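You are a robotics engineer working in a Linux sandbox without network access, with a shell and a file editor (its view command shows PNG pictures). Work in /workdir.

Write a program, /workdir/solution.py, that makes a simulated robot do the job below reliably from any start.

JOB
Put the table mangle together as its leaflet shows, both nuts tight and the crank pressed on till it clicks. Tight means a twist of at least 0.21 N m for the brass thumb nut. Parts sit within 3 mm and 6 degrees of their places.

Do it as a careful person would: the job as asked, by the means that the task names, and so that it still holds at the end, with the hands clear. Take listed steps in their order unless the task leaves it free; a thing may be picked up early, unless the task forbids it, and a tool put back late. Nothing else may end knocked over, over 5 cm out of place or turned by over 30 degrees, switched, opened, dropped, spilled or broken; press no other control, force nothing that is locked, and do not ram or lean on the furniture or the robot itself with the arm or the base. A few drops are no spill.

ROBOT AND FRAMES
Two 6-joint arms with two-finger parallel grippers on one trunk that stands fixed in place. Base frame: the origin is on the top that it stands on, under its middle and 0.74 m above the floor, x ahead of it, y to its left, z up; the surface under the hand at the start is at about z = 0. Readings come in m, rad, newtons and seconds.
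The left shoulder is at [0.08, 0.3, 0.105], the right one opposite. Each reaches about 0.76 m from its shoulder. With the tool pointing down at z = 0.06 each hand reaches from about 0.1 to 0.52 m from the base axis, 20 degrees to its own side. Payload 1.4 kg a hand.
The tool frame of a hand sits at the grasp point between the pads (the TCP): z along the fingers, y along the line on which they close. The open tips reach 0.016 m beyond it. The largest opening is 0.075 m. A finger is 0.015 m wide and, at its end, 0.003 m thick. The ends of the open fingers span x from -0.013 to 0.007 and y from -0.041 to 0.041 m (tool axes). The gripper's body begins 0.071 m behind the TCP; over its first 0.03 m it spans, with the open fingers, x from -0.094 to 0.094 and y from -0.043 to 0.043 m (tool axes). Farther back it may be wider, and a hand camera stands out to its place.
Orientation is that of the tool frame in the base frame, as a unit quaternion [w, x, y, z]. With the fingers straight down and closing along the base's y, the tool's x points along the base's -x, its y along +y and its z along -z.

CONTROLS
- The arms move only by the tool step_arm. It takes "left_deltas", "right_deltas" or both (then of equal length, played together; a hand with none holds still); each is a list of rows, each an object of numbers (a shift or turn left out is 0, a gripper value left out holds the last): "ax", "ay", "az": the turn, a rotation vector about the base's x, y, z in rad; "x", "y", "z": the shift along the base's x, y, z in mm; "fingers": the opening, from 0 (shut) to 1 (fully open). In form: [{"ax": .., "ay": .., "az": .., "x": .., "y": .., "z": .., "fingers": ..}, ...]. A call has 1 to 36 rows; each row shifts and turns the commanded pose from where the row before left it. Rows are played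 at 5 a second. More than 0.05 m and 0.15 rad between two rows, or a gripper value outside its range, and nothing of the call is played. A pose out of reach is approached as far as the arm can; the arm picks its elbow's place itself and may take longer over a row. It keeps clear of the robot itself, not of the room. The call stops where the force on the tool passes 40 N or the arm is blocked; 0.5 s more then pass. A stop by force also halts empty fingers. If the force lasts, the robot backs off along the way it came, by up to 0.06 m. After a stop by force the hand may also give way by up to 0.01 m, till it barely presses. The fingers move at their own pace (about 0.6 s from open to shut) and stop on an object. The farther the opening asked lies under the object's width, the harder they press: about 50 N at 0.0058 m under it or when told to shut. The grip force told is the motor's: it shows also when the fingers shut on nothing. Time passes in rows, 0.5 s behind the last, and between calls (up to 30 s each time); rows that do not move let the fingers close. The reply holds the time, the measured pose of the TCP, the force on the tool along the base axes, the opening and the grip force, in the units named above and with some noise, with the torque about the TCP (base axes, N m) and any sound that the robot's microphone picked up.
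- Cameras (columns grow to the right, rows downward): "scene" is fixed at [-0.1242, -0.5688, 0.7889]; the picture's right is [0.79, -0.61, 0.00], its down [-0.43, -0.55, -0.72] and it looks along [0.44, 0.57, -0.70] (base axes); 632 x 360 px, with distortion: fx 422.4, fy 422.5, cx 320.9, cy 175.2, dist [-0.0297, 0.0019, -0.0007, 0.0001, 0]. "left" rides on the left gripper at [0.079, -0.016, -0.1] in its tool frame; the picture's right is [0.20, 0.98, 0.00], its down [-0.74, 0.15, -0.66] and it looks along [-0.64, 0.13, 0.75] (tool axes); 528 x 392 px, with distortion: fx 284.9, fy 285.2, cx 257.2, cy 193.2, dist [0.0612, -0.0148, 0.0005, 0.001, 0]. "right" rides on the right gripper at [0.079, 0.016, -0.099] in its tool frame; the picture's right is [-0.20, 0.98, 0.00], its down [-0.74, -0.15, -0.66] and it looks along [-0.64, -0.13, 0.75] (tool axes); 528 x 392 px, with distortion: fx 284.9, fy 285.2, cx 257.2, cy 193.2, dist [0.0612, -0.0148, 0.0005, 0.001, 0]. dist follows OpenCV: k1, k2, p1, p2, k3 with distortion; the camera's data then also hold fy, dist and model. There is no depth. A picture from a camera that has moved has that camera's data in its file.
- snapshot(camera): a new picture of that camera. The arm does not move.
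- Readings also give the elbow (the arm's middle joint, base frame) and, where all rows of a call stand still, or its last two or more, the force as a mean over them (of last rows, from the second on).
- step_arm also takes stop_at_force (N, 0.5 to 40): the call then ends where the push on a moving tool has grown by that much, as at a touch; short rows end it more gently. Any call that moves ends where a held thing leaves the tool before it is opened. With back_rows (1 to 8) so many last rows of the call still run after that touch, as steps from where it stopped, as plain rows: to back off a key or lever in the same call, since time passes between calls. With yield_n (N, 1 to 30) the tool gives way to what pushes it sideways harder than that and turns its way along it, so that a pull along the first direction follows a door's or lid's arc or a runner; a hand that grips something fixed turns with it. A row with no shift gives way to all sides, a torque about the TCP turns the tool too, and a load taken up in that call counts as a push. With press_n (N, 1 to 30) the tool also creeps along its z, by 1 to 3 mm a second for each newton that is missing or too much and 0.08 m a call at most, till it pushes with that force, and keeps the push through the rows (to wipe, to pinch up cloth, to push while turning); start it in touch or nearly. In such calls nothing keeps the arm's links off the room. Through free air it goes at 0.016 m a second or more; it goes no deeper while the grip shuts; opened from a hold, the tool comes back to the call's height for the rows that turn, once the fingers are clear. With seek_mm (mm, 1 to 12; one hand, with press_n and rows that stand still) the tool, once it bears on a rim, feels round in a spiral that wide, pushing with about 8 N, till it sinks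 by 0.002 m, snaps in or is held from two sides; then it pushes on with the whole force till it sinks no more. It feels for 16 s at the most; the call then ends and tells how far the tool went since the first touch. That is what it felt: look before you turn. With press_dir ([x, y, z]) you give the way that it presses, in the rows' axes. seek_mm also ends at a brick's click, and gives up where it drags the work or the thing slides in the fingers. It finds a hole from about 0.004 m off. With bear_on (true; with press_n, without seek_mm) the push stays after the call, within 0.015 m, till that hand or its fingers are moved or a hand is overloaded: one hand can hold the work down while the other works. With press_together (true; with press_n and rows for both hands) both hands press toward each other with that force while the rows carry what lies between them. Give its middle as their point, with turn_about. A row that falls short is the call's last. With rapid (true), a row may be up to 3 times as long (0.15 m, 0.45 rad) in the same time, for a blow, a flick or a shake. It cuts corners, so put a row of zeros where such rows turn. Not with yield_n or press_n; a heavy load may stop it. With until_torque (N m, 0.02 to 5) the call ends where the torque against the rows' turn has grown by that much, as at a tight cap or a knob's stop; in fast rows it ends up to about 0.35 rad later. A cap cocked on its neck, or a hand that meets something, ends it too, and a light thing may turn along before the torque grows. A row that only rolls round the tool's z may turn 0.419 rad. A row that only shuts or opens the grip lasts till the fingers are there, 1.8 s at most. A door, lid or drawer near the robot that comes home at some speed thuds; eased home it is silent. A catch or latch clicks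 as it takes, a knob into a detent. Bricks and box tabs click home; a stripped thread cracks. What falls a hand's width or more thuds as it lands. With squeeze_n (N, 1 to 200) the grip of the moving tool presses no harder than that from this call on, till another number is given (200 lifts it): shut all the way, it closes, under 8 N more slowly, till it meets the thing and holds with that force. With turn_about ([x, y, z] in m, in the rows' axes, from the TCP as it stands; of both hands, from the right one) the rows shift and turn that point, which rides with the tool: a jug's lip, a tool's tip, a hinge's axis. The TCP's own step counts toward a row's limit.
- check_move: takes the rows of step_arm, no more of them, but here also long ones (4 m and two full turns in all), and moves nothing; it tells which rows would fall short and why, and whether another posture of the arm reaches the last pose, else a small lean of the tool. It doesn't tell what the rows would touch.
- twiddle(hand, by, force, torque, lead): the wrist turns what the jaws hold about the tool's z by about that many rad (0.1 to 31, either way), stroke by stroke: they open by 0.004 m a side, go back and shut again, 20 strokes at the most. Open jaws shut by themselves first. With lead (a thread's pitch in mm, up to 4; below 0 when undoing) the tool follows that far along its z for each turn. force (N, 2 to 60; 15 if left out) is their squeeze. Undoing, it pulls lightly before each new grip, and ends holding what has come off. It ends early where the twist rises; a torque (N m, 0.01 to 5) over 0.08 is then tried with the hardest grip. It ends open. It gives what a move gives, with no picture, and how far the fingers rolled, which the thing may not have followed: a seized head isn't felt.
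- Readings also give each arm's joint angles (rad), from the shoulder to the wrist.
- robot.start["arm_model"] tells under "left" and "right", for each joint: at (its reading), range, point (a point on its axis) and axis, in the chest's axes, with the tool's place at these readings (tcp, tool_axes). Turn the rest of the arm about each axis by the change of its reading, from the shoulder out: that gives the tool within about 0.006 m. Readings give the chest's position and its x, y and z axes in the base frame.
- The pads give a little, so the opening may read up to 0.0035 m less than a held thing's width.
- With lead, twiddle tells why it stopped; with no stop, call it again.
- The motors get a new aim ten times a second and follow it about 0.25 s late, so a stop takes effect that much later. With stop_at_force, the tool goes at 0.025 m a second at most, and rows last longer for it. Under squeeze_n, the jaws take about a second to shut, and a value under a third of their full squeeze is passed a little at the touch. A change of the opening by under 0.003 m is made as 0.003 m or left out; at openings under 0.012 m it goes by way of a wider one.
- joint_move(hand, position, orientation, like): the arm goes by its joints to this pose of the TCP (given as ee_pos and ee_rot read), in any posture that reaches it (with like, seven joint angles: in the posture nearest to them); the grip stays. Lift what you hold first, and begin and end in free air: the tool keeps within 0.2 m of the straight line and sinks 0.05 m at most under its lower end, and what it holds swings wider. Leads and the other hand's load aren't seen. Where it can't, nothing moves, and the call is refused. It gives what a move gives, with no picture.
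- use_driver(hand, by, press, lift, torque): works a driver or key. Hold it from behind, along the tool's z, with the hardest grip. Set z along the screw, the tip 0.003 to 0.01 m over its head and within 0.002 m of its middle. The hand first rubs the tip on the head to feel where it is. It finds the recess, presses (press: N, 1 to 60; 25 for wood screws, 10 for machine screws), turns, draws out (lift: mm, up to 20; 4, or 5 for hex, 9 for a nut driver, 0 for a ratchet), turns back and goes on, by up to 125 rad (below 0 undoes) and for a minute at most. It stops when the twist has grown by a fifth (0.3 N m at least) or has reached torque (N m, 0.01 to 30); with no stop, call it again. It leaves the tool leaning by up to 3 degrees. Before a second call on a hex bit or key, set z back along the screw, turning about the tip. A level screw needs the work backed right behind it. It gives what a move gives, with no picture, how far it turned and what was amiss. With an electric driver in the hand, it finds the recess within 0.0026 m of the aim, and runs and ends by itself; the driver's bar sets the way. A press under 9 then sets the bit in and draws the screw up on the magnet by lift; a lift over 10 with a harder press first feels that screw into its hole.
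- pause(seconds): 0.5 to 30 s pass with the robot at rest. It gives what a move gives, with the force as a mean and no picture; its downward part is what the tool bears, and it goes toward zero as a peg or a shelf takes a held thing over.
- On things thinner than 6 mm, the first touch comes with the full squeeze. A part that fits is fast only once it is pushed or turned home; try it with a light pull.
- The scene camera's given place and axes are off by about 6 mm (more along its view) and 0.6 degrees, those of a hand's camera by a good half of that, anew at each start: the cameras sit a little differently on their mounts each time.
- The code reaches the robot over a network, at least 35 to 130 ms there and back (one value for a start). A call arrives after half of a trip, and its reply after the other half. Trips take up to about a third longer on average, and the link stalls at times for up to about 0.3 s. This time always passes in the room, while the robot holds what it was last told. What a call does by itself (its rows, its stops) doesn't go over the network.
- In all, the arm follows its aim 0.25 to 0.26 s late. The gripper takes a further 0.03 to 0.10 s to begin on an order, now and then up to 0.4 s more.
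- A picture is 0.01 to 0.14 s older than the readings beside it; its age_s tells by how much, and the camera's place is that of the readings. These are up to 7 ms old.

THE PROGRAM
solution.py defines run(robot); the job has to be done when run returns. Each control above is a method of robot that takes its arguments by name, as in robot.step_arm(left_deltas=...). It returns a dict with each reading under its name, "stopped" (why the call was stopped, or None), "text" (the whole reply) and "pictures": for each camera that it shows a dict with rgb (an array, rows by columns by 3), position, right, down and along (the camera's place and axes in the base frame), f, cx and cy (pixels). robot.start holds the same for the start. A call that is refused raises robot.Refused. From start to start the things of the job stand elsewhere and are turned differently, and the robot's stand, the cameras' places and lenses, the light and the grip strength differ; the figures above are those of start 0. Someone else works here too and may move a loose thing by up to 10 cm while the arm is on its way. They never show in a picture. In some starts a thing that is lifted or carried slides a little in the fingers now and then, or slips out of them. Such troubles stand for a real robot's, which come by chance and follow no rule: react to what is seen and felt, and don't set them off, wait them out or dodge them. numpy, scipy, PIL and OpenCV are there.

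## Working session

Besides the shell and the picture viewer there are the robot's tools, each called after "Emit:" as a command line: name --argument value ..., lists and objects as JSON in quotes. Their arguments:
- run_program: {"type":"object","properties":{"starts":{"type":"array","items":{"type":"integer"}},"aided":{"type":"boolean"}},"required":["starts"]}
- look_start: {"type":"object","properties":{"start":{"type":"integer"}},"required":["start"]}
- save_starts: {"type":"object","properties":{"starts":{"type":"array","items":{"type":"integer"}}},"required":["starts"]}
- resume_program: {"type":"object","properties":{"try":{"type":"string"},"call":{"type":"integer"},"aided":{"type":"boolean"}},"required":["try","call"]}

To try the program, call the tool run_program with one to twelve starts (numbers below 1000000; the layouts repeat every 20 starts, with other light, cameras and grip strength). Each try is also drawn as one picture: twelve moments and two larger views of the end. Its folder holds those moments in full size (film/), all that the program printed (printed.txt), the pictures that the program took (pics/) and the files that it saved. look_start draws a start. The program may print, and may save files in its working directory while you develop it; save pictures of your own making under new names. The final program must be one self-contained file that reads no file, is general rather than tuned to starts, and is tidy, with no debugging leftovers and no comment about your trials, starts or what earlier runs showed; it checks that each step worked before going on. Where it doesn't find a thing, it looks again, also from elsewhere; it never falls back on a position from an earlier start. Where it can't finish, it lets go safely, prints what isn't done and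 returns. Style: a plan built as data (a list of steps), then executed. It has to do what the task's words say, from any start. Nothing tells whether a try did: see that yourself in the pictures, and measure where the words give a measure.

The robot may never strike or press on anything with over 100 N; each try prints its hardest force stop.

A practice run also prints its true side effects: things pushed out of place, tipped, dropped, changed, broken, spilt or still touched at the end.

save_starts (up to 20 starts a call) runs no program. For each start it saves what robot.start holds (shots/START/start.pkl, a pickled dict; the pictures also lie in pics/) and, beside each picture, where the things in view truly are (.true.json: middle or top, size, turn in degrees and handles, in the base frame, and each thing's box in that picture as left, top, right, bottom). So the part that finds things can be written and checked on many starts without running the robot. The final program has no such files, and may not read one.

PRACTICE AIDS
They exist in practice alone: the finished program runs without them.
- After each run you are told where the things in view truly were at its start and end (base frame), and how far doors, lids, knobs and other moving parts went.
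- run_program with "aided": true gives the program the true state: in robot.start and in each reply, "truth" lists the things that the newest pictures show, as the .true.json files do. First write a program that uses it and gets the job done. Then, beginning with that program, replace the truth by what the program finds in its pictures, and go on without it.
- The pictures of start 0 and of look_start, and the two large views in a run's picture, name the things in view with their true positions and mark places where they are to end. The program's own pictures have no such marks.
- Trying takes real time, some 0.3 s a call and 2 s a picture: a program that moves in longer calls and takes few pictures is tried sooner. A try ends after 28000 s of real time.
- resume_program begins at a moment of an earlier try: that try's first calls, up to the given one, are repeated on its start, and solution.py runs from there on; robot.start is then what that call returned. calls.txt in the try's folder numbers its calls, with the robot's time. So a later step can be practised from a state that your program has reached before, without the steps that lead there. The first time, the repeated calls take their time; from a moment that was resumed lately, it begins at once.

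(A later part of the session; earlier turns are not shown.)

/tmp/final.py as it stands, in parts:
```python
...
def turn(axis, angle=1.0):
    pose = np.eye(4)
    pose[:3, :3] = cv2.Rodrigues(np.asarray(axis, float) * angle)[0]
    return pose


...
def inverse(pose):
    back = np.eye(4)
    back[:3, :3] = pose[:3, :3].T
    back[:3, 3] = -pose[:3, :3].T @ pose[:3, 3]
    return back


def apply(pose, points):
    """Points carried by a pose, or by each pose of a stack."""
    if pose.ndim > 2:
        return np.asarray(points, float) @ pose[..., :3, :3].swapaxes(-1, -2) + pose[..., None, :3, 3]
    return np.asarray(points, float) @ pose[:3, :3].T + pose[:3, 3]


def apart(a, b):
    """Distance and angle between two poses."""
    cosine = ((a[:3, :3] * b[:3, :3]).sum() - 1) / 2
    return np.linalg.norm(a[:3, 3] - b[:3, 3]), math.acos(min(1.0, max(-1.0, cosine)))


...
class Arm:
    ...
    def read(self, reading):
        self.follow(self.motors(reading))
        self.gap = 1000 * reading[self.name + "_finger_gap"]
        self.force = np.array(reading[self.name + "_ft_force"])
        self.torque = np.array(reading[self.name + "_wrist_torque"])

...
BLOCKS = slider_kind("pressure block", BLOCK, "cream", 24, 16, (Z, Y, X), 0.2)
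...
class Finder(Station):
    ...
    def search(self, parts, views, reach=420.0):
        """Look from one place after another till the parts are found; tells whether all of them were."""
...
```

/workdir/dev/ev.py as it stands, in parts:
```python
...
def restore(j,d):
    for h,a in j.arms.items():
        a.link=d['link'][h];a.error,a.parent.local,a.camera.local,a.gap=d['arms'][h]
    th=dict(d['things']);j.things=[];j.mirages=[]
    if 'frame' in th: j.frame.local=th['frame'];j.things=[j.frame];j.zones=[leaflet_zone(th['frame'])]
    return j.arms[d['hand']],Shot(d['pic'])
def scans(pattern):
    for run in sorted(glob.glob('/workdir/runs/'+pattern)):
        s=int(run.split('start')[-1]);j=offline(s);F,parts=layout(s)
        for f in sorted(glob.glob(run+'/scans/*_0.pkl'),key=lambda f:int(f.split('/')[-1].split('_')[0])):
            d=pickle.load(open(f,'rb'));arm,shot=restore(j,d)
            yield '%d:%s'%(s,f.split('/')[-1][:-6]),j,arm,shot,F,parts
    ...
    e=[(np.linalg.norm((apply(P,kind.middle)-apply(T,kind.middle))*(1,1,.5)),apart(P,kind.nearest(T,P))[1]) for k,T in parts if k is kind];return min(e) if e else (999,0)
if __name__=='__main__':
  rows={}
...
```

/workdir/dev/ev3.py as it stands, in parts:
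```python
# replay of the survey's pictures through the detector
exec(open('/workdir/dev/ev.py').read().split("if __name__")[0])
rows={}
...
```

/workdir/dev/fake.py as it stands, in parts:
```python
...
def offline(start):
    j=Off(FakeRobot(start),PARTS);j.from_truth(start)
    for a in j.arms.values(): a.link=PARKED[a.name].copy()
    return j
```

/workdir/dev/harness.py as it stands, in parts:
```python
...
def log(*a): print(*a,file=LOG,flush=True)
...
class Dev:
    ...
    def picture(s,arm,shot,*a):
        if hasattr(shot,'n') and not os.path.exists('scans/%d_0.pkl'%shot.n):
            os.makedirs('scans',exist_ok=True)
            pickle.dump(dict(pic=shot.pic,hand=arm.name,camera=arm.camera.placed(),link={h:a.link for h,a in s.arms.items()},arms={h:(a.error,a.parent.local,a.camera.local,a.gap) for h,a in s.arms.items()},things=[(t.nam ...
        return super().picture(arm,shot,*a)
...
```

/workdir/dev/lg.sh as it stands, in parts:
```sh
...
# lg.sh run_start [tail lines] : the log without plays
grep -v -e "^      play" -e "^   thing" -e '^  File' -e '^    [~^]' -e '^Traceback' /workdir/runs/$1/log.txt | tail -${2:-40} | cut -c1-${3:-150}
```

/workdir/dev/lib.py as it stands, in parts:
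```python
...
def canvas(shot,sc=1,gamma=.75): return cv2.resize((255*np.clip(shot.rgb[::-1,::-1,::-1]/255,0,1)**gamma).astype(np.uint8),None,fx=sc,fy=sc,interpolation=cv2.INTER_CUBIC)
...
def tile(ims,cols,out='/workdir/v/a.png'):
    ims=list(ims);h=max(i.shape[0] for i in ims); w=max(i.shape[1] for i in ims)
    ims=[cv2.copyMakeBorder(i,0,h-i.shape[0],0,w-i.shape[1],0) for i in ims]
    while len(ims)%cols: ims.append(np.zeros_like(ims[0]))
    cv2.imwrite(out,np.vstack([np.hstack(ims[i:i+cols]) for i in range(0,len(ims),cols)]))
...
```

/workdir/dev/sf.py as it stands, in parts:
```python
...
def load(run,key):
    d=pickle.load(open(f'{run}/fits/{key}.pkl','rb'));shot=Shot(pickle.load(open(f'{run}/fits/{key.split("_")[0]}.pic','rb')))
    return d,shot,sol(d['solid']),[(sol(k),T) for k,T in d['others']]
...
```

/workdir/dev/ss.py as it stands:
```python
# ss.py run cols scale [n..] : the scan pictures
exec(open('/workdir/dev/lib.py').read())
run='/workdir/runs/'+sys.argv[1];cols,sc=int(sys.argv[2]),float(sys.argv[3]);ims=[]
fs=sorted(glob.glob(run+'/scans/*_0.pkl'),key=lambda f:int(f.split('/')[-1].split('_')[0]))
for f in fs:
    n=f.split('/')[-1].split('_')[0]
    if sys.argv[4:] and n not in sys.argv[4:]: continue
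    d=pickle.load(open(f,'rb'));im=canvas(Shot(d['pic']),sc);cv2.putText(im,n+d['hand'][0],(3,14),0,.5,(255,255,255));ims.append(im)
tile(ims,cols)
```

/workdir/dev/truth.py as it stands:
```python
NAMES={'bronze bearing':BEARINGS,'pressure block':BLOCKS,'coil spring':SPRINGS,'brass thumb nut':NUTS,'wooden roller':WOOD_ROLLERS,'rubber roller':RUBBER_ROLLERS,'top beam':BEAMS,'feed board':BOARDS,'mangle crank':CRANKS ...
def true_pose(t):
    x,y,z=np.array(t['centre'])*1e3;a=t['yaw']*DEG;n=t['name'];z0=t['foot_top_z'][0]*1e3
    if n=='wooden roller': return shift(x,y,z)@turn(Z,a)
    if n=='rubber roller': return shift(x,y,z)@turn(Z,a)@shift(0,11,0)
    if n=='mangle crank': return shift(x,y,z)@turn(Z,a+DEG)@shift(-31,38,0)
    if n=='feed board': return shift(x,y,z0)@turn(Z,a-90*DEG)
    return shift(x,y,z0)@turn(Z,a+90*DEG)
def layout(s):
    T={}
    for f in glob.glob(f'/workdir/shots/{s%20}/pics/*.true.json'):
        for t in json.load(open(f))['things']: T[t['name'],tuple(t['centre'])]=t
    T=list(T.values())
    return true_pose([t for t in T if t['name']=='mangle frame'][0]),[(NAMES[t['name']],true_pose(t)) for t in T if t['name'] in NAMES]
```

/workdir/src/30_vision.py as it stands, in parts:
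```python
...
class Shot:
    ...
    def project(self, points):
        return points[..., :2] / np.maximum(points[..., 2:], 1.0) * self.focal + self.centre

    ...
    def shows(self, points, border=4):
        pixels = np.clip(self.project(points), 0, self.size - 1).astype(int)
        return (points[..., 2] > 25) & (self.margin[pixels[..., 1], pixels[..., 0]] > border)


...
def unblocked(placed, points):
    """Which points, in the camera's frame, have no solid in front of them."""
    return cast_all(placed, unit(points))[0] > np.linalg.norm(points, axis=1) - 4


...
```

```bash
cd /workdir; cat src/30_vision.py
```

```text
# ----------------------------------------------------------------------------
# Pictures, and fitting solids to the edges in them
# ----------------------------------------------------------------------------

# hue from, hue to (degrees), saturation from, saturation to
COLOURS = {
    "green": (88, 175, 0.09, 2.0),
    "blue": (205, 235, 0.30, 2.0),
    "wood": (20, 58, 0.14, 0.78),
    "bronze": (6, 100, 0.20, 2.0),
    "handle": (8, 29.5, 0.28, 2.0),
    "brass": (28, 105, 0.28, 2.0),
    "metal": (12, 62, 0.52, 2.0),
    "red": (-18, 11, 0.45, 2.0),
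    "white": (-180, 180, -1.0, 0.30),
    "steel": (-180, 180, -1.0, 0.45),
    "grey": (-180, 180, -1.0, 0.16),
}
NEUTRAL = ("white", "steel", "grey")
GRIPPER_TINT = np.array([1.03, 1.0, 0.97], np.float32)
PROFILE_STEP = 0.5
FEW_EDGES = 15

Edges = namedtuple("Edges", "points owners pixels normals inner outer")


def sample(image, pixels):
    pixels = pixels.astype(np.float32)
    return cv2.remap(image, pixels[..., 0], pixels[..., 1], cv2.INTER_LINEAR,
                     borderMode=cv2.BORDER_REPLICATE)


class Shot:
    """A picture freed of distortion and colour cast, and its camera's pose as read."""

    def __init__(self, picture, on_hand=True):
        self.focal = np.array([picture["f"], picture.get("fy", picture["f"])])
        self.centre = np.array([picture["cx"], picture["cy"]])
        matrix = np.array([[self.focal[0], 0, self.centre[0]], [0, self.focal[1], self.centre[1]], [0, 0, 1]])
        rgb = np.asarray(picture["rgb"], np.float32)
        self.size = np.array(rgb.shape[1::-1])
        maps = cv2.initUndistortRectifyMap(matrix, np.array(picture.get("dist", np.zeros(5)), float), None,
                                           matrix, rgb.shape[1::-1], cv2.CV_32FC1)
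        covered = (maps[0] >= 0) & (maps[0] <= self.size[0] - 1) & (maps[1] >= 0) & (maps[1] <= self.size[1] - 1)
        self.margin = cv2.distanceTransform(np.pad(covered, 1).astype(np.uint8), cv2.DIST_L2, 3)[1:-1, 1:-1]
        if on_hand:
            body = rgb[-22:, 200:-200].reshape(-1, 3).mean(0)
            rgb = rgb * np.clip(body.mean() * GRIPPER_TINT / body, 0.85, 1.18)
        self.rgb = np.clip(cv2.remap(rgb, *maps, cv2.INTER_CUBIC, borderMode=cv2.BORDER_REPLICATE), 0, 290)
        smooth = cv2.GaussianBlur(self.rgb, (0, 0), 0.6)
        red, green, blue = smooth[..., 0], smooth[..., 1], smooth[..., 2]
        self.tone = np.dstack([(red + 2 * green + blue) / 4, 0.7 * (red - green), 0.35 * (red + green) - 0.7 * blue])
        self.hsv = cv2.cvtColor(cv2.GaussianBlur(self.rgb, (0, 0), 0.9) + 3, cv2.COLOR_RGB2HSV)
        self.masks = {}
        self.read = np.eye(4)
        axes = np.array([picture["right"], picture["down"], picture["along"]]).T
        self.read[:3, :3] = Rotation.from_matrix(axes).as_matrix()
        self.read[:3, 3] = 1000 * np.asarray(picture["position"])

    def mask(self, colour):
        """How well each pixel goes with a colour, from 0 to 1."""
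        if colour == "cream":
            level = self.hsv[..., 2]
            around = cv2.medianBlur(np.clip(level, 1, 255).astype(np.uint8), 61)
            return self.mask("white") * np.clip((level / around - 1.04) / 0.14, 0, 1)
        if colour not in self.masks:
            low, high, pale, deep = COLOURS[colour]
            hue, saturation = self.hsv[..., 0], self.hsv[..., 1]
            off = np.abs((hue - (low + high) / 2 + 180) % 360 - 180) - (high - low) / 2
            fits = np.clip(0.5 + np.minimum(saturation - pale, deep - saturation) / 0.1, 0, 1)
            self.masks[colour] = fits if colour in NEUTRAL else fits * np.clip(0.5 - off / 8, 0, 1)
        return self.masks[colour]

    def project(self, points):
        return points[..., :2] / np.maximum(points[..., 2:], 1.0) * self.focal + self.centre

    def rays(self, pixels):
        flat = (np.asarray(pixels, float) - self.centre) / self.focal
        return unit(np.concatenate([flat, np.ones(flat.shape[:-1] + (1,))], -1))

    def shows(self, points, border=4):
        pixels = np.clip(self.project(points), 0, self.size - 1).astype(int)
        return (points[..., 2] > 25) & (self.margin[pixels[..., 1], pixels[..., 0]] > border)


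def cast_all(placed, rays):
    """Depth and colour of the first solid along rays from the camera."""
    depth, colour = np.full(len(rays), np.inf), np.full(len(rays), "", "U8")
    for solid, pose in placed:
        found, which = solid.cast(inverse(pose)[:3, 3], rays @ pose[:3, :3])
        nearer = found < depth
        depth[nearer], colour[nearer] = found[nearer], solid.colours[which[nearer]]
    return depth, colour


def unblocked(placed, points):
    """Which points, in the camera's frame, have no solid in front of them."""
    return cast_all(placed, unit(points))[0] > np.linalg.norm(points, axis=1) - 4


def visible_edges(shot, solid, pose, others=(), most=700, guard=2.5):
    """The edges of a solid that show, with the colours to be expected on their two sides."""
    points, tangents, owners = solid.edges(inverse(pose)[:3, 3])
    seen = apply(pose, points)
    pixels = shot.project(seen)
    along = shot.project(seen + 0.1 * tangents @ pose[:3, :3].T) - pixels
    distance = np.linalg.norm(seen, axis=1)
    foreshortening = np.linalg.norm(along, axis=1) * distance / (0.1 * shot.focal[0])
    rows = np.flatnonzero(shot.shows(seen) & (foreshortening > 0.25))
    rows = rows[cast_all([(solid, pose)], unit(seen[rows]))[0] > distance[rows] - 0.4]
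    normals = unit(along[rows][:, ::-1] * (1, -1))

    def beside(gap):
        return shot.rays(np.vstack([pixels[rows] - gap * normals, pixels[rows] + gap * normals]))

    if len(others) and len(rows):
        free = (cast_all(others, beside(guard))[0].reshape(2, -1) > distance[rows] - 1.0).all(0)
        rows, normals = rows[free], normals[free]
    if len(rows) > most:
        pick = np.random.default_rng(0).permutation(len(rows))[:most]
        rows, normals = rows[pick], normals[pick]
    inner, outer = cast_all([(solid, pose), *others], beside(1.8))[1].reshape(2, -1)
    real = (inner != outer) | ~solid.blended[owners[rows]]
    rows = rows[real]
    return Edges(points[rows], owners[rows], pixels[rows], normals[real], inner[real], outer[real])


def edge_profiles(shot, edges, reach):
    """Along each edge's normal: how strong a step there is, and how well its colours suit."""
    offsets = np.arange(-reach - 2, reach + 2.01, PROFILE_STEP)
    line = edges.pixels[:, None] + offsets[:, None] * edges.normals[:, None]
    tangent = edges.normals[:, None, ::-1] * (1, -1)
    tone = sum(sample(shot.tone, line + side * tangent) for side in (-1.0, 0.0, 1.0)) / 3
    step = tone[:, 5:-3] - tone[:, 3:-5]
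    strength = np.linalg.norm(step, axis=2)
    level = tone[:, 4:-4, 0]
    suits = np.ones_like(strength)
    for colour in set(edges.inner) | set(edges.outer):
        for own, other, sign in ((edges.inner, edges.outer, 1), (edges.outer, edges.inner, -1)):
            rows = np.flatnonzero(own == colour)
            if not len(rows) or colour == "":
                continue
            if colour == "hole":
                suits[rows] *= np.where(sign * step[rows, :, 0] > 0, 1.0, 0.2)
                continue
            member = sample(shot.mask(colour), line[rows])
            here, there = (member[:, :-8], member[:, 8:])[::sign]
            suits[rows] *= 0.12 + 0.88 * here
            differs = (other[rows] != colour) & (other[rows] != "hole")
            if colour not in NEUTRAL:
                suits[rows[differs]] *= 1 - np.where(other[rows[differs], None] == "", 0.7, 0.3) * there[differs]
    salient = strength ** 2 / (strength ** 2 + (2.5 + 0.022 * level) ** 2)
    peaks = np.zeros_like(suits)
    middle, before, after = strength[:, 1:-1], strength[:, :-2], strength[:, 2:]
    dominant = np.sqrt(strength / (cv2.dilate(strength, np.ones((1, 15), np.uint8)) + 1e-6))
    peaks[:, 1:-1] = ((middle >= before) & (middle > after)) * (salient * suits * dominant)[:, 1:-1]
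    places = np.tile(offsets[4:-4], (len(peaks), 1))
    places[:, 1:-1] += PROFILE_STEP * np.clip(0.5 * (after - before) / np.maximum(2 * middle - before - after, 1e-6), -1, 1)
    return places, peaks


def pick_peaks(places, peaks, expected, spread):
    """For each edge the place and the worth of the best step near where it is expected."""
    worth = peaks * np.exp(-0.5 * ((places - expected[:, None]) / spread) ** 2)
    rows, best = np.arange(len(peaks)), worth.argmax(1)
    return places[rows, best], peaks[rows, best] * (worth[rows, best] > 0.02)


Fit = namedtuple("Fit", "values information support count")


def fit_edges(shot, placing, covariance, others=(), start=None, rounds=4, most=700):
    """Find the values for which placing(values), a list of (solid, pose in the camera), suits the picture.

    The values are expected round zero with the given covariance. The result tells how much the picture
    alone says about them, and which share of the edges in view were found where they belong.
    """
    size = len(covariance)
    prior = np.linalg.inv(covariance)
    values = np.zeros(size) if start is None else np.array(start, float)
    root = np.linalg.cholesky(covariance)
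    generator = np.random.default_rng(1)
    information, support, count = np.zeros((size, size)), 0.0, 0
    for index in range(rounds):
        placed = placing(values)
        nudged = [placing(values + 1e-3 * root[:, k]) for k in range(size)]
        found, slopes = [], []
        for k, (solid, pose) in enumerate(placed):
            edges = visible_edges(shot, solid, pose, [*placed[:k], *placed[k + 1:], *others], most // len(placed))
            found.append(edges)
            slopes.append(np.stack([((shot.project(apply(near[k][1], edges.points)) - edges.pixels)
                                     * edges.normals).sum(1) / 1e-3 for near in nudged], 1))
        edges = Edges(*(np.concatenate(part) for part in zip(*found)))
        count = len(edges.points)
        if count < 8:
            return Fit(values, np.zeros((size, size)), 0.0, count)
        slope = np.vstack(slopes) @ np.linalg.inv(root)
        scale = (1.0, 0.3)[index] if index < min(2, rounds - 2) else 0.0
        reach = int(np.clip(2.8 * scale * np.percentile(np.linalg.norm(slope @ root, axis=1), 80), 5, 60))
        places, peaks = edge_profiles(shot, edges, reach)
        change = np.zeros(size)
        if scale:
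            change = search_peaks(peaks, reach, slope, scale * root, values, prior, generator)
        for spread in (2.5, 1.6, 1.1, 0.9) if index < rounds - 1 else (1.1, 0.9, 0.9):
            target, worth = pick_peaks(places, peaks, slope @ change, spread)
            weight = worth / (1 + ((target - slope @ change) / (0.55 * spread)) ** 2) ** 2
            information = slope.T @ (slope * weight[:, None]) / 0.7 ** 2
            change = np.linalg.solve(information + prior, slope.T @ (weight * target) / 0.7 ** 2 - prior @ values)
        support = float((worth * (np.abs(target - slope @ change) < 1.1)).mean())
        values = values + change
    return Fit(values, information, support, count)


def best_fit(shot, solid, pose, covariance, others, enough):
    """Fit a solid's pose from several beginnings, till enough of its edges are found."""
    most, fits = 700 + 500 * (solid is FRAME), []
    for start in (None, *np.random.default_rng(0).multivariate_normal(np.zeros(6), covariance, 5)):
        fits.append(fit_edges(shot, lambda v: [(solid, pose @ motion(v))], covariance, others, start, most=most))
        if fits[-1].support > enough or fits[0].count < FEW_EDGES:
            break
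    return max(fits, key=lambda fit: fit.support * (fit.count >= FEW_EDGES) * min(1, fit.count / (0.7 * fits[0].count + 1)))


def search_peaks(peaks, reach, slope, root, values, prior, generator):
    """Random search for the change of the values that lays most edges on steps."""
    rows = generator.permutation(len(peaks))[:260]
    peaks, slope = peaks[rows].astype(np.float32), slope[rows]
    changes = generator.normal(size=(1500, len(values))) @ root.T
    changes[0] = 0
    blur = max(1.2, reach / 9)
    for _ in range(7):
        half = int(2.5 * blur / PROFILE_STEP)
        bell = np.exp(-0.5 * (np.arange(-half, half + 1) * PROFILE_STEP / blur) ** 2).astype(np.float32)
        field = np.exp(cv2.dilate(np.log(peaks + 1e-3), np.ones((1, 3), np.uint8)))
        field = np.minimum(cv2.filter2D(field, -1, bell[None] / 3, borderType=cv2.BORDER_CONSTANT), 1.0)
        field[:, [0, -1]] = field.mean() / 2
        columns = np.clip((changes @ slope.T + reach) / PROFILE_STEP + 0.5, 0, field.shape[1] - 1).astype(int)
        total = values + changes
        score = field[np.arange(len(rows)), columns].mean(1) - 0.004 * ((total @ prior) * total).sum(1)
        best = changes[np.argsort(-score)[:25]]
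        root = root * 0.62
        changes = np.repeat(best, 30, 0) + generator.normal(size=(750, len(values))) @ root.T * 0.6
        changes[:25] = best
        blur = max(0.9, blur * 0.7)
    return best[0]
```

```bash
cd /workdir; export OMP_NUM_THREADS=1; python3 dev/ss.py 025_start107 3 1.0 52 282 320 324 318 357
```

```text
(no output)
```

View /workdir/v/a.png

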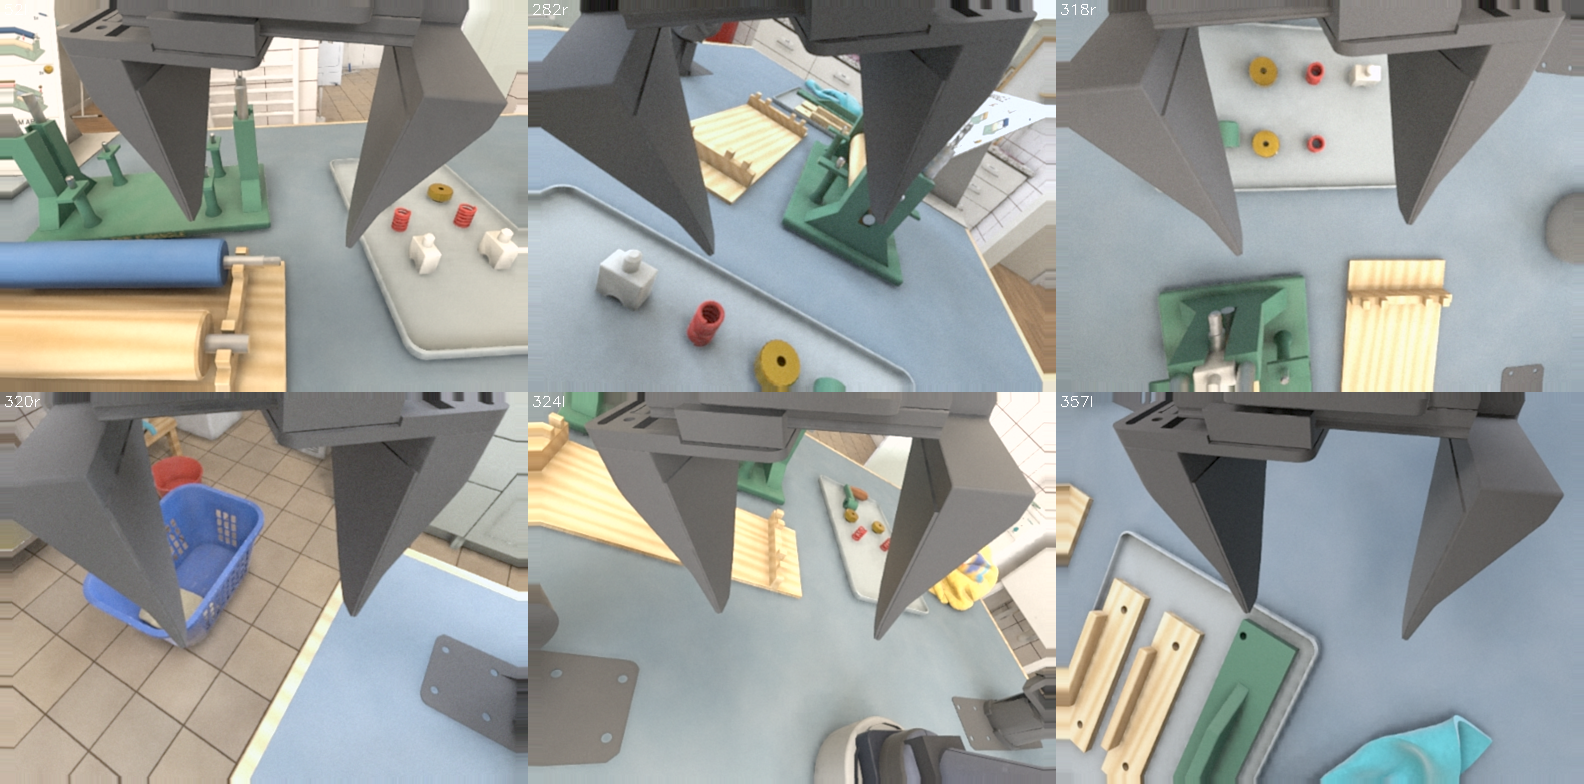

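```bash
cd /workdir; cat dev/fake.py; cat dev/lib.py | head -60; cat dev/harness.py | head -150
```

```text
exec(open('/workdir/dev/lib.py').read());import os;os.chdir('/tmp');exec(open('/workdir/dev/harness.py').read());os.chdir('/workdir')
class FakeRobot:
    Refused=RuntimeError;n=0;clock=0
    def __init__(s,start): s.start=pickle.load(open(f'/workdir/shots/{start%20}/start.pkl','rb'))
class Off(Dev,Assembler):
    def travel(s,arm,joints,*a,**k): arm.link=joints-arm.offsets
def offline(start):
    j=Off(FakeRobot(start),PARTS);j.from_truth(start)
    for a in j.arms.values(): a.link=PARKED[a.name].copy()
    return j
import sys,pickle,time,json,glob
for _f in sorted(glob.glob('/workdir/src/[0-9]*.py')): exec(compile(open(_f).read(),_f,'exec'))
np.set_printoptions(precision=2,suppress=True,linewidth=170)
def canvas(shot,sc=1,gamma=.75): return cv2.resize((255*np.clip(shot.rgb[::-1,::-1,::-1]/255,0,1)**gamma).astype(np.uint8),None,fx=sc,fy=sc,interpolation=cv2.INTER_CUBIC)
def draw(shot,items,sc=2,crop=None,gamma=.75):
    im=canvas(shot,sc,gamma)
    for e in items:
        if not len(e.points): continue
        pl,pk=edge_profiles(shot,e,5);t,w=pick_peaks(pl,pk,np.zeros(len(pl)),1.5)
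        for u,tt,ww in zip(shot.size-1-e.pixels,t,w):
            c=(255,0,255) if ww>.3 and abs(tt)<.8 else ((0,255,255) if ww>.3 else (255,255,0))
            q=np.round((u+.5)*sc-.5).astype(int);im[max(q[1],0):q[1]+1+(sc>1.6),max(q[0],0):q[0]+1+(sc>1.6)]=c
    if crop is not None: im=im[int(crop[1]*sc):int(crop[3]*sc),int(crop[0]*sc):int(crop[2]*sc)]
    return im
def tile(ims,cols,out='/workdir/v/a.png'):
    ims=list(ims);h=max(i.shape[0] for i in ims); w=max(i.shape[1] for i in ims)
    ims=[cv2.copyMakeBorder(i,0,h-i.shape[0],0,w-i.shape[1],0) for i in ims]
    while len(ims)%cols: ims.append(np.zeros_like(ims[0]))
    cv2.imwrite(out,np.vstack([np.hstack(ims[i:i+cols]) for i in range(0,len(ims),cols)]))
def cov(*s): return np.diag(np.square(s))
def scatter(x,y,col,label='',size=400):
    im=np.full((size,size,3),255,np.uint8);x=np.asarray(x,float);y=np.asarray(y,float);f=lambda v,a:(v-a.min())/(np.ptp(a)+1e-9)*(size-40)+25
    for t in np.linspace(0,1,7):
        u,v=x.min()+t*np.ptp(x),y.min()+t*np.ptp(y);cv2.putText(im,'%.3g'%u,(int(f(u,x))-10,size-4),0,.35,0);cv2.putText(im,'%.3g'%v,(0,size-int(f(v,y))),0,.35,0)
    for u,v,c in zip(x,y,col): cv2.circle(im,(int(f(u,x)),size-int(f(v,y))),2,tuple(map(int,c)),-1)
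    cv2.putText(im,label,(40,12),0,.45,0);return im

# ---- development harness ----
import pickle,os,time,json,glob,traceback,types
np.set_printoptions(precision=2,suppress=True,linewidth=170)
LOG=open('log.txt','w')
def log(*a): print(*a,file=LOG,flush=True)
exec(open('/workdir/dev/truth.py').read())
class Counted:
    def __init__(s,robot,n=0): s.robot,s.n,s.start,s.Refused,s.clock,s.last=robot,n,robot.start,robot.Refused,0,None
    def __getattr__(s,name):
        def f(**kw):
            r=getattr(s.robot,name)(**kw);s.n+=1;s.clock=r.get('clock',s.clock);s.last=r
            extra=[l for l in r['text'].split('\n') if not l.startswith(('left_','right_','clock','chest','taken','left joints','right joints'))]
            if extra and name!='check_move': log('   #%d t%.0f'%(s.n,s.clock),'SAYS',extra)
            return r
        return f
def short(T): v=as_motion(T);return '%s %s'%(np.round(v[:3],1),np.round(v[3:]/DEG,1))
class Dev:
    def note(s,tag,arm,tool):
        a=arm.placed();log('  #%d t%.0f'%(s.robot.n,s.robot.clock),tag,arm.name,'off',np.round(a[:3,3]-tool[:3,3],1),np.round(Rotation.from_matrix(a[:3,:3]@tool[:3,:3].T).as_rotvec()/DEG,1),'F',arm.force,'gap %.1f W %.2f'%(arm.gap,arm.weight))
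    def save_rel(s,tag,part): log('  REL',tag,part.name,short(relative(s.frame,part)))
    def play(s,arm,path,*a,**k):
        super().play(arm,path,*a,**k);q=np.atleast_2d(path)[-1];T=link_poses(arm.parent.local,q)[-1]
        log('      play #%d'%s.robot.n,arm.name[0],len(np.atleast_2d(path)),'off',np.round(arm.placed()[:3,3]-T[:3,3],1),'dq',(arm.joints-q)/DEG,'push',arm.push.astype(int),'c',arm.bias/DEG,'w',arm.band/DEG,'F',arm.force,'W %.2f'%arm.weight)
        with open('stiff.txt','a') as f: print(arm.name,*solve_joints(arm_base(arm.name),arm.aim),*arm.motors(s.robot.last),*arm.force,*arm.torque,file=f)
    def set_fingers(s,arm,gap,**k):
        n=s.robot.n;super().set_fingers(arm,gap,**k);log('      fingers #%d'%s.robot.n,arm.name[0],'to %.0f: %.1f'%(gap,arm.gap),k,s.robot.last[arm.name+'_grip_force'],'LATE'*(s.robot.n>n+1))
    def snapshot(s,arm):
        shot=super().snapshot(arm);shot.n=s.robot.n;shot.pic=s.robot.last['pictures'][arm.name];return shot
    def noted(s,arm,shot,body,before,fit):
        if fit.count:
            log('    #%d'%shot.n,arm.name[0],body.name,'sup %.2f n %d'%(fit.support,fit.count),'fit',short(motion(fit.values)),'d %.0f'%np.linalg.norm(before[:3,3]))
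            os.makedirs('fits',exist_ok=True)
            sid=lambda so:([k for k,v in globals().items() if v is so]+[float(2*so.pieces[0].corners[0,1]+1.6) if isinstance(so.pieces[0],Hull) else 0])[0]
            pickle.dump(dict(solid=sid(body.solid),before=before,pose=before@motion(fit.values),others=[(sid(so),T) for so,T in s.in_sight(arm,body)],sup=fit.support,camera=arm.camera.placed(),hand=arm.name),open('fits/%d_%s.pkl'%(shot.n,body.name.split()[-1]),'wb'))
            if not os.path.exists('fits/%d.pic'%shot.n): pickle.dump(shot.pic,open('fits/%d.pic'%shot.n,'wb'))
    def report(s):
        for t in s.things: log('   thing',t.name,short(relative(s.frame,t)) if getattr(t,'seat',None) else short(t.placed()))
        for a in s.arms.values(): log('   arm',a.name,a.error[:6]/DEG,short(inverse(arm_base(a.name))@a.parent.local),'mount',short(inverse(camera_mount(a.name))@a.camera.local))
    def save(s,tag):
        names={id(v):k for k,v in globals().items() if isinstance(v,(Solid,Kind,type)) and (not isinstance(v,type) or v.__module__==Arm.__module__ or v in(Attitude,Grasp,Hold,Errand))};names.update({id(st.arguments[-1]):k for k,st in enumerate(PLAN) if st.arguments})
        class P(pickle.Pickler):
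            def persistent_id(p,o): return 'robot' if o is s.robot else names.get(id(o))
        with open('ck_%s.pkl'%tag,'wb') as f: P(f).dump((s.robot.n,s.__dict__))
        log('CHECKPOINT',tag,'call',s.robot.n,'t %.0f'%s.robot.clock)
    def restore(s,path):
        class U(pickle.Unpickler):
            def persistent_load(u,k): return s.robot if k=='robot' else PLAN[k].arguments[-1] if isinstance(k,int) else globals()[k]
        n,d=U(open(path,'rb')).load();s.__dict__.update(d);s.robot.n=n
        for p in [s.frame,*s.parts]: p.__dict__.setdefault('upset',False)
    def from_truth(s,start):
        F,parts=layout(start);s.zones=[leaflet_zone(F)];s.suppose(s.frame,None,F,sigmas((1,1,.05),(.02,.02,.7)));s.things=[s.frame]
        for k,T in parts:
            p=[p for p in s.parts if p.kind is k and p not in s.things][0];s.suppose(p,None,T,sigmas((2,2,1),(.3,.3,2)));s.things.append(p)
        a,b=[t.local for t in s.things[1:] if t.kind.axis[1]];R=a.copy();R[:3,3]=(a[:3,3]+b[:3,3])/2*(1,1,0);s.rest.local=R;s.things.append(s.rest)
    def strayed(s,body,fit): log('    STRAYED',body.name,'%.2f'%fit.support,short(motion(fit.values)))
    def matched(s,kind,rest,pose,full,contrast):
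        if full>.4: log('       match',kind.name,rest,short(pose),'full %.2f contrast %.2f'%(full,contrast))
    def tried(s,kind,pose,support,bonus): log('       tried',kind.name,short(pose),'sup %.2f bonus %.2f'%(support,bonus))
    def picture(s,arm,shot,*a):
        if hasattr(shot,'n') and not os.path.exists('scans/%d_0.pkl'%shot.n):
            os.makedirs('scans',exist_ok=True)
            pickle.dump(dict(pic=shot.pic,hand=arm.name,camera=arm.camera.placed(),link={h:a.link for h,a in s.arms.items()},arms={h:(a.error,a.parent.local,a.camera.local,a.gap) for h,a in s.arms.items()},things=[(t.name,t.placed()) for t in s.things if t not in a]),open('scans/%d_0.pkl'%shot.n,'wb'))
        return super().picture(arm,shot,*a)
    def sightings(s,pic,*a):
        t=time.process_time();r=super().sightings(pic,*a)
        log('   SIGHT #%d'%getattr(pic.shot,'n',0),'%.1fs'%(time.process_time()-t),[(x.kind.name,'%.2f'%x.worth,tuple(int(v) for v in x.pose[:3,3])) for x in r]);return r
    def agreed_poses(s,pics,part,*a):
        t=time.process_time();r=super().agreed_poses(pics,part,*a)
        log('   AGREED',[getattr(p.shot,'n',0) for p in pics],part.name,'%.1fs'%(time.process_time()-t),[short(x) for x in r]);return r
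    def against_truth(s,start):
        F,parts=layout(start);G=min((s.frame.placed(),s.frame.placed()@turn(Z,math.pi)),key=lambda T:apart(T,F)[1]);out=['frame %.0f/%.1f'%(apart(G,F)[0],apart(G,F)[1]/DEG)]
        for p in s.parts:
            if p not in s.things: out.append('MISSING '+p.name);continue
            if p.seat: continue
            P=F@inverse(G)@p.placed();e=[apart(P,p.kind.nearest(T,P)) for k,T in parts if k is p.kind]
            d,a=min(e) if e else (0,0);log('   TRUTH',p.name,'%.1f %.1f'%(d,a/DEG),short(P))
            if d>6 or a>8*DEG: out.append('%s %.0f/%.0f'%(p.name,d,a/DEG))
        return out
PLAN=build_plan();PARTS=[st.arguments[0] for st in PLAN if st.action is Assembler.fit]
def start_number(): return int(os.getcwd().split('start')[-1].split('_')[0])
def _planned(s,cost,grasps,stops,count,poses,pick,place):
    tilt=lambda h:'held' if h.pose is None else '%.0f/%.2f'%(np.degrees(np.arccos(-(h.pose@h.grasp.tool)[2,2])),h.arm.room(h.joints).min())
    s.last_plan='%.1f %s %s w%.0f pick %s seat %s'%(cost,''.join('LR'[g//count] for g in grasps),[tuple(int(v) for v in poses[k][:3,3]) for k in stops],place.grasp.width,tilt(pick),tilt(place));s.last_place=place;log('  PLAN',s.last_plan)
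Dev.planned=_planned
```

```bash
cd /workdir; ls -d runs/02[1-5]*; ls runs/02[1-5]*/scans/*_0.pkl | wc -l; df -h /workdir | tail -1; sed -n 150,297p src/10_geometry.py
```

```text
runs/021_start0
runs/021_start11
runs/021_start16
runs/021_start5
runs/022_start11
runs/022_start16
runs/022_start2
runs/022_start5
runs/023_start0
runs/023_start11
runs/023_start16
runs/023_start2
runs/023_start4
runs/023_start5
runs/023_start6
runs/023_start8
runs/024_start0
runs/024_start11
runs/024_start2
runs/024_start4
runs/024_start5
runs/024_start6
runs/024_start8
runs/025_start101
runs/025_start103
runs/025_start107
runs/025_start109
runs/025_start110
runs/025_start112
runs/025_start113
runs/025_start114
runs/025_start115
runs/025_start116
runs/025_start117
runs/025_start118
1800
/dev/vda        252G   14G   68G  17% /
            points.append(grid[self.distance(grid) < 0.01])
        return np.vstack(points)


class Rod:
    """A round bar from a to b; a blended one has no rims that show."""

    def __init__(self, a, b, radius, colour, blended=False):
        self.a, self.b = np.array(a, float), np.array(b, float)
        self.radius, self.colour, self.blended = radius, colour, blended
        self.length = np.linalg.norm(self.b - self.a)
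        self.axis = (self.b - self.a) / self.length
        u, v = across(self.axis)
        self.corners = np.array([end + radius * (i * u + j * v) for end in (self.a, self.b)
                                 for i in (-1, 1) for j in (-1, 1)])

    def moved(self, pose):
        return Rod(apply(pose, self.a), apply(pose, self.b), self.radius, self.colour, self.blended)

    def distance(self, points):
        along = (points - self.a) @ self.axis
        radial = np.linalg.norm(points - self.a - along[..., None] * self.axis, axis=-1)
        return np.maximum(radial - self.radius, np.abs(along - self.length / 2) - self.length / 2)

    def entry(self, eye, rays):
        start, rate = (eye - self.a) @ self.axis, rays @ self.axis
        offset, flat = eye - self.a - start * self.axis, rays - np.outer(rate, self.axis)
        a, b = (flat * flat).sum(1) + 1e-12, flat @ offset
        square = b * b - a * (offset @ offset - (self.radius - SKIN) ** 2)
        root = np.sqrt(np.maximum(square, 0))
        rate = np.where(np.abs(rate) < 1e-9, 1e-9, rate)
        ends = (SKIN - start) / rate, (self.length - SKIN - start) / rate
        near = np.maximum((-b - root) / a, np.minimum(*ends))
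        far = np.minimum((-b + root) / a, np.maximum(*ends))
        return np.where((square > 0) & (near < far) & (near > 0), near, np.inf)

    def creases(self, spacing):
        rims = [circle(end, self.axis, self.radius, spacing) for end in (self.a, self.b)]
        return np.vstack([rim[0] for rim in rims]), np.vstack([rim[1] for rim in rims])

    def surface(self, spacing):
        rings = [(self.a + self.axis * along, self.radius) for along in spread(0, self.length, spacing)]
        rings += [(end, radius) for end in (self.a, self.b) for radius in np.arange(0.1, self.radius, spacing)]
        return np.vstack([circle(centre, self.axis, radius, spacing)[0] for centre, radius in rings])

    def outline(self, eye, spacing):
        """Points on the two lines where the bar turns away from the eye."""
        offset = eye - self.a - ((eye - self.a) @ self.axis) * self.axis
        cosine = self.radius / max(np.linalg.norm(offset), 1e-6)
        if cosine > 0.9:
            return np.zeros((0, 3))
        toward, side = unit(offset), np.cross(self.axis, unit(offset))
        count = max(2, int(self.length / spacing))
        line = self.a + np.outer((np.arange(count) + 0.5) / count, self.b - self.a)
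        sine = math.sqrt(1 - cosine ** 2)
        return np.vstack([line + self.radius * (cosine * toward + s * sine * side) for s in (-1, 1)])


def circle(centre, axis, radius, spacing):
    u, v = across(axis)
    angles = np.linspace(0, 2 * math.pi, max(14, int(2 * math.pi * radius / spacing)), endpoint=False)
    cos, sin = np.cos(angles)[:, None], np.sin(angles)[:, None]
    return centre + radius * (cos * u + sin * v), cos * v - sin * u


def box(xs, ys, zs, colour, blended=False):
    return Hull([(x, y, z) for x in xs for y in ys for z in zs], colour, blended)


def prism(profile, ys, colour):
    """A profile in x and z, drawn out along y."""
    return Hull([(x, y, z) for x, z in profile for y in ys], colour)


def bore(centre, axis, radius):
    """The mouth of a hole, as a dark disc that lies in the face."""
    centre, axis = np.array(centre, float), np.array(axis, float)
    return Rod(centre - 0.5 * axis, centre + 0.05 * axis, radius, "hole")


class Solid:
    """A rigid thing: its pieces, and points on the edges that can show in a picture, or on its outline alone."""

    def __init__(self, pieces, spacing, outlined=False):
        self.pieces, self.spacing = pieces, spacing
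        self.colours = np.array([piece.colour for piece in pieces] + [""])
        self.blended = np.array([piece.blended or outlined for piece in pieces])
        self.corners = np.vstack([piece.corners for piece in pieces])
        self.extents = np.ptp(self.corners, axis=0)
        self.spans = np.maximum(np.roll(self.extents, 1), np.roll(self.extents, 2))
        self.middles = np.array([piece.corners.mean(0) for piece in pieces])
        self.radii = np.array([np.linalg.norm(piece.corners - middle, axis=1).max()
                               for piece, middle in zip(pieces, self.middles)])
        found = [self._open_creases(index) for index in range(len(pieces))]
        self.points, self.tangents, self.owners = (np.concatenate(part) for part in zip(*found))

    def _open_creases(self, index):
        """A piece's edges without those that are buried or lie in a flat face."""
        piece = self.pieces[index]
        points, tangents = piece.creases(self.spacing)
        if piece.blended:
            keep = np.zeros(len(points), bool)
        elif piece.colour == "hole":
            keep = (points - piece.a) @ piece.axis > piece.length / 2
        else:
            u = unit(np.cross(tangents, (0.31, 0.57, 0.76)))
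            v = np.cross(tangents, u)
            ring = np.stack([points + 0.3 * (math.cos(a) * u + math.sin(a) * v)
                             for a in np.linspace(0.1, 0.1 + 2 * math.pi, 24, endpoint=False)], 1)
            filled = (self.distance(ring) < 0.02).mean(1)
            keep = (filled < 0.8) & (np.abs(filled - 0.5) > 0.14)
        return points[keep], tangents[keep], np.full(keep.sum(), index)

    @cached_property
    def surface(self):
        return thinned(np.vstack([piece.surface(2.5) for piece in self.pieces]), 1.8)

    @cached_property
    def marks(self):
        """A few points, far apart, that stand for the whole."""
        marks = [self.points[0]]
        for _ in range(23):
            marks.append(self.points[cdist(self.points, marks).min(1).argmax()])
        return np.array(marks)

    def distance(self, points):
        return np.min([piece.distance(points) for piece in self.pieces], 0)

    def cast(self, eye, rays):
        """For unit rays: how far to the first piece, and which it is (-1: none)."""
        depth, which = np.full(len(rays), np.inf), np.full(len(rays), -1)
        offsets = self.middles - eye
        passing = (offsets ** 2).sum(1) - (rays @ offsets.T) ** 2 < self.radii ** 2
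        for index in np.flatnonzero(passing.any(0)):
            rows = np.flatnonzero(passing[:, index])
            entry = self.pieces[index].entry(eye, rays[rows])
            nearer = entry < depth[rows]
            depth[rows[nearer]], which[rows[nearer]] = entry[nearer], index
        return depth, which

    def edges(self, eye):
        """Points, directions and pieces of all edges and outlines, seen or hidden."""
        found = [(self.points, self.tangents, self.owners)]
        for index, piece in enumerate(self.pieces):
            if isinstance(piece, Rod) and piece.length > 2:
                line = piece.outline(eye, self.spacing)
                found.append((line, np.tile(piece.axis, (len(line), 1)), np.full(len(line), index)))
        return (np.concatenate(part) for part in zip(*found))
```

```bash
cd /workdir; export OMP_NUM_THREADS=1; cat > dev/bset.py <<'EOF'
# dataset of scans taken before any block was moved, with the true block poses in the believed frame
exec(open('/workdir/dev/ev.py').read().split("if __name__")[0])
import re
def early(run):
    t=open(run+'/log.txt').read();m=re.search(r'STEP 8 .*?#(\d+)',t);n=int(m.group(1)) if m else 10**6
    return n+5
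def cases(pattern):
    for run in sorted(glob.glob('/workdir/runs/'+pattern)):
        s=int(run.split('start')[-1]);j=offline(s);F,parts=layout(s);n0=early(run)
        for f in sorted(glob.glob(run+'/scans/*_0.pkl'),key=lambda f:int(f.split('/')[-1].split('_')[0])):
            n=int(f.split('/')[-1].split('_')[0])
            if n>n0: break
            d=pickle.load(open(f,'rb'))
            if 'frame' not in dict(d['things']): continue
            arm,shot=restore(j,d);G=min((j.frame.local,j.frame.local@turn(Z,math.pi)),key=lambda T:apart(T,F)[1])
            if n<45 and apart(G,F)[0]>30: continue
            yield '%s:%d'%(run.split('/')[-1].replace('start',''),n),j,arm,shot,[(k,G@inverse(F)@T) for k,T in parts]
if __name__=='__main__':
    ims=[];seen={}
    for tag,j,arm,shot,parts in cases(sys.argv[1]):
        pic=j.picture(arm,shot)
        for k,T in parts:
            if k is not BLOCKS: continue
            p=apply(inverse(pic.camera)@T,k.load)
            if (shot.shows(p)&unblocked(pic.others,p)).mean()<.9 or np.linalg.norm(p.mean(0))>480: continue
            r=tag.split(':')[0];seen[r]=seen.get(r,0)+1
            if seen[r]>4: continue
            u=(shot.size-1-shot.project(p.mean(0))).astype(int);im=cv2.copyMakeBorder(canvas(shot,1,1),45,45,45,45,0)[u[1]:u[1]+90,u[0]:u[0]+90]
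            im=cv2.resize(im,None,fx=1.4,fy=1.4);cv2.putText(im,tag[4:],(1,10),0,.35,(0,0,255));ims.append(im)
    tile(ims,12);print(len(ims))
EOF
time python3 dev/bset.py '02[45]*'
```

```text
76
real	0m7.094s
user	0m7.580s
sys	0m0.716s
```

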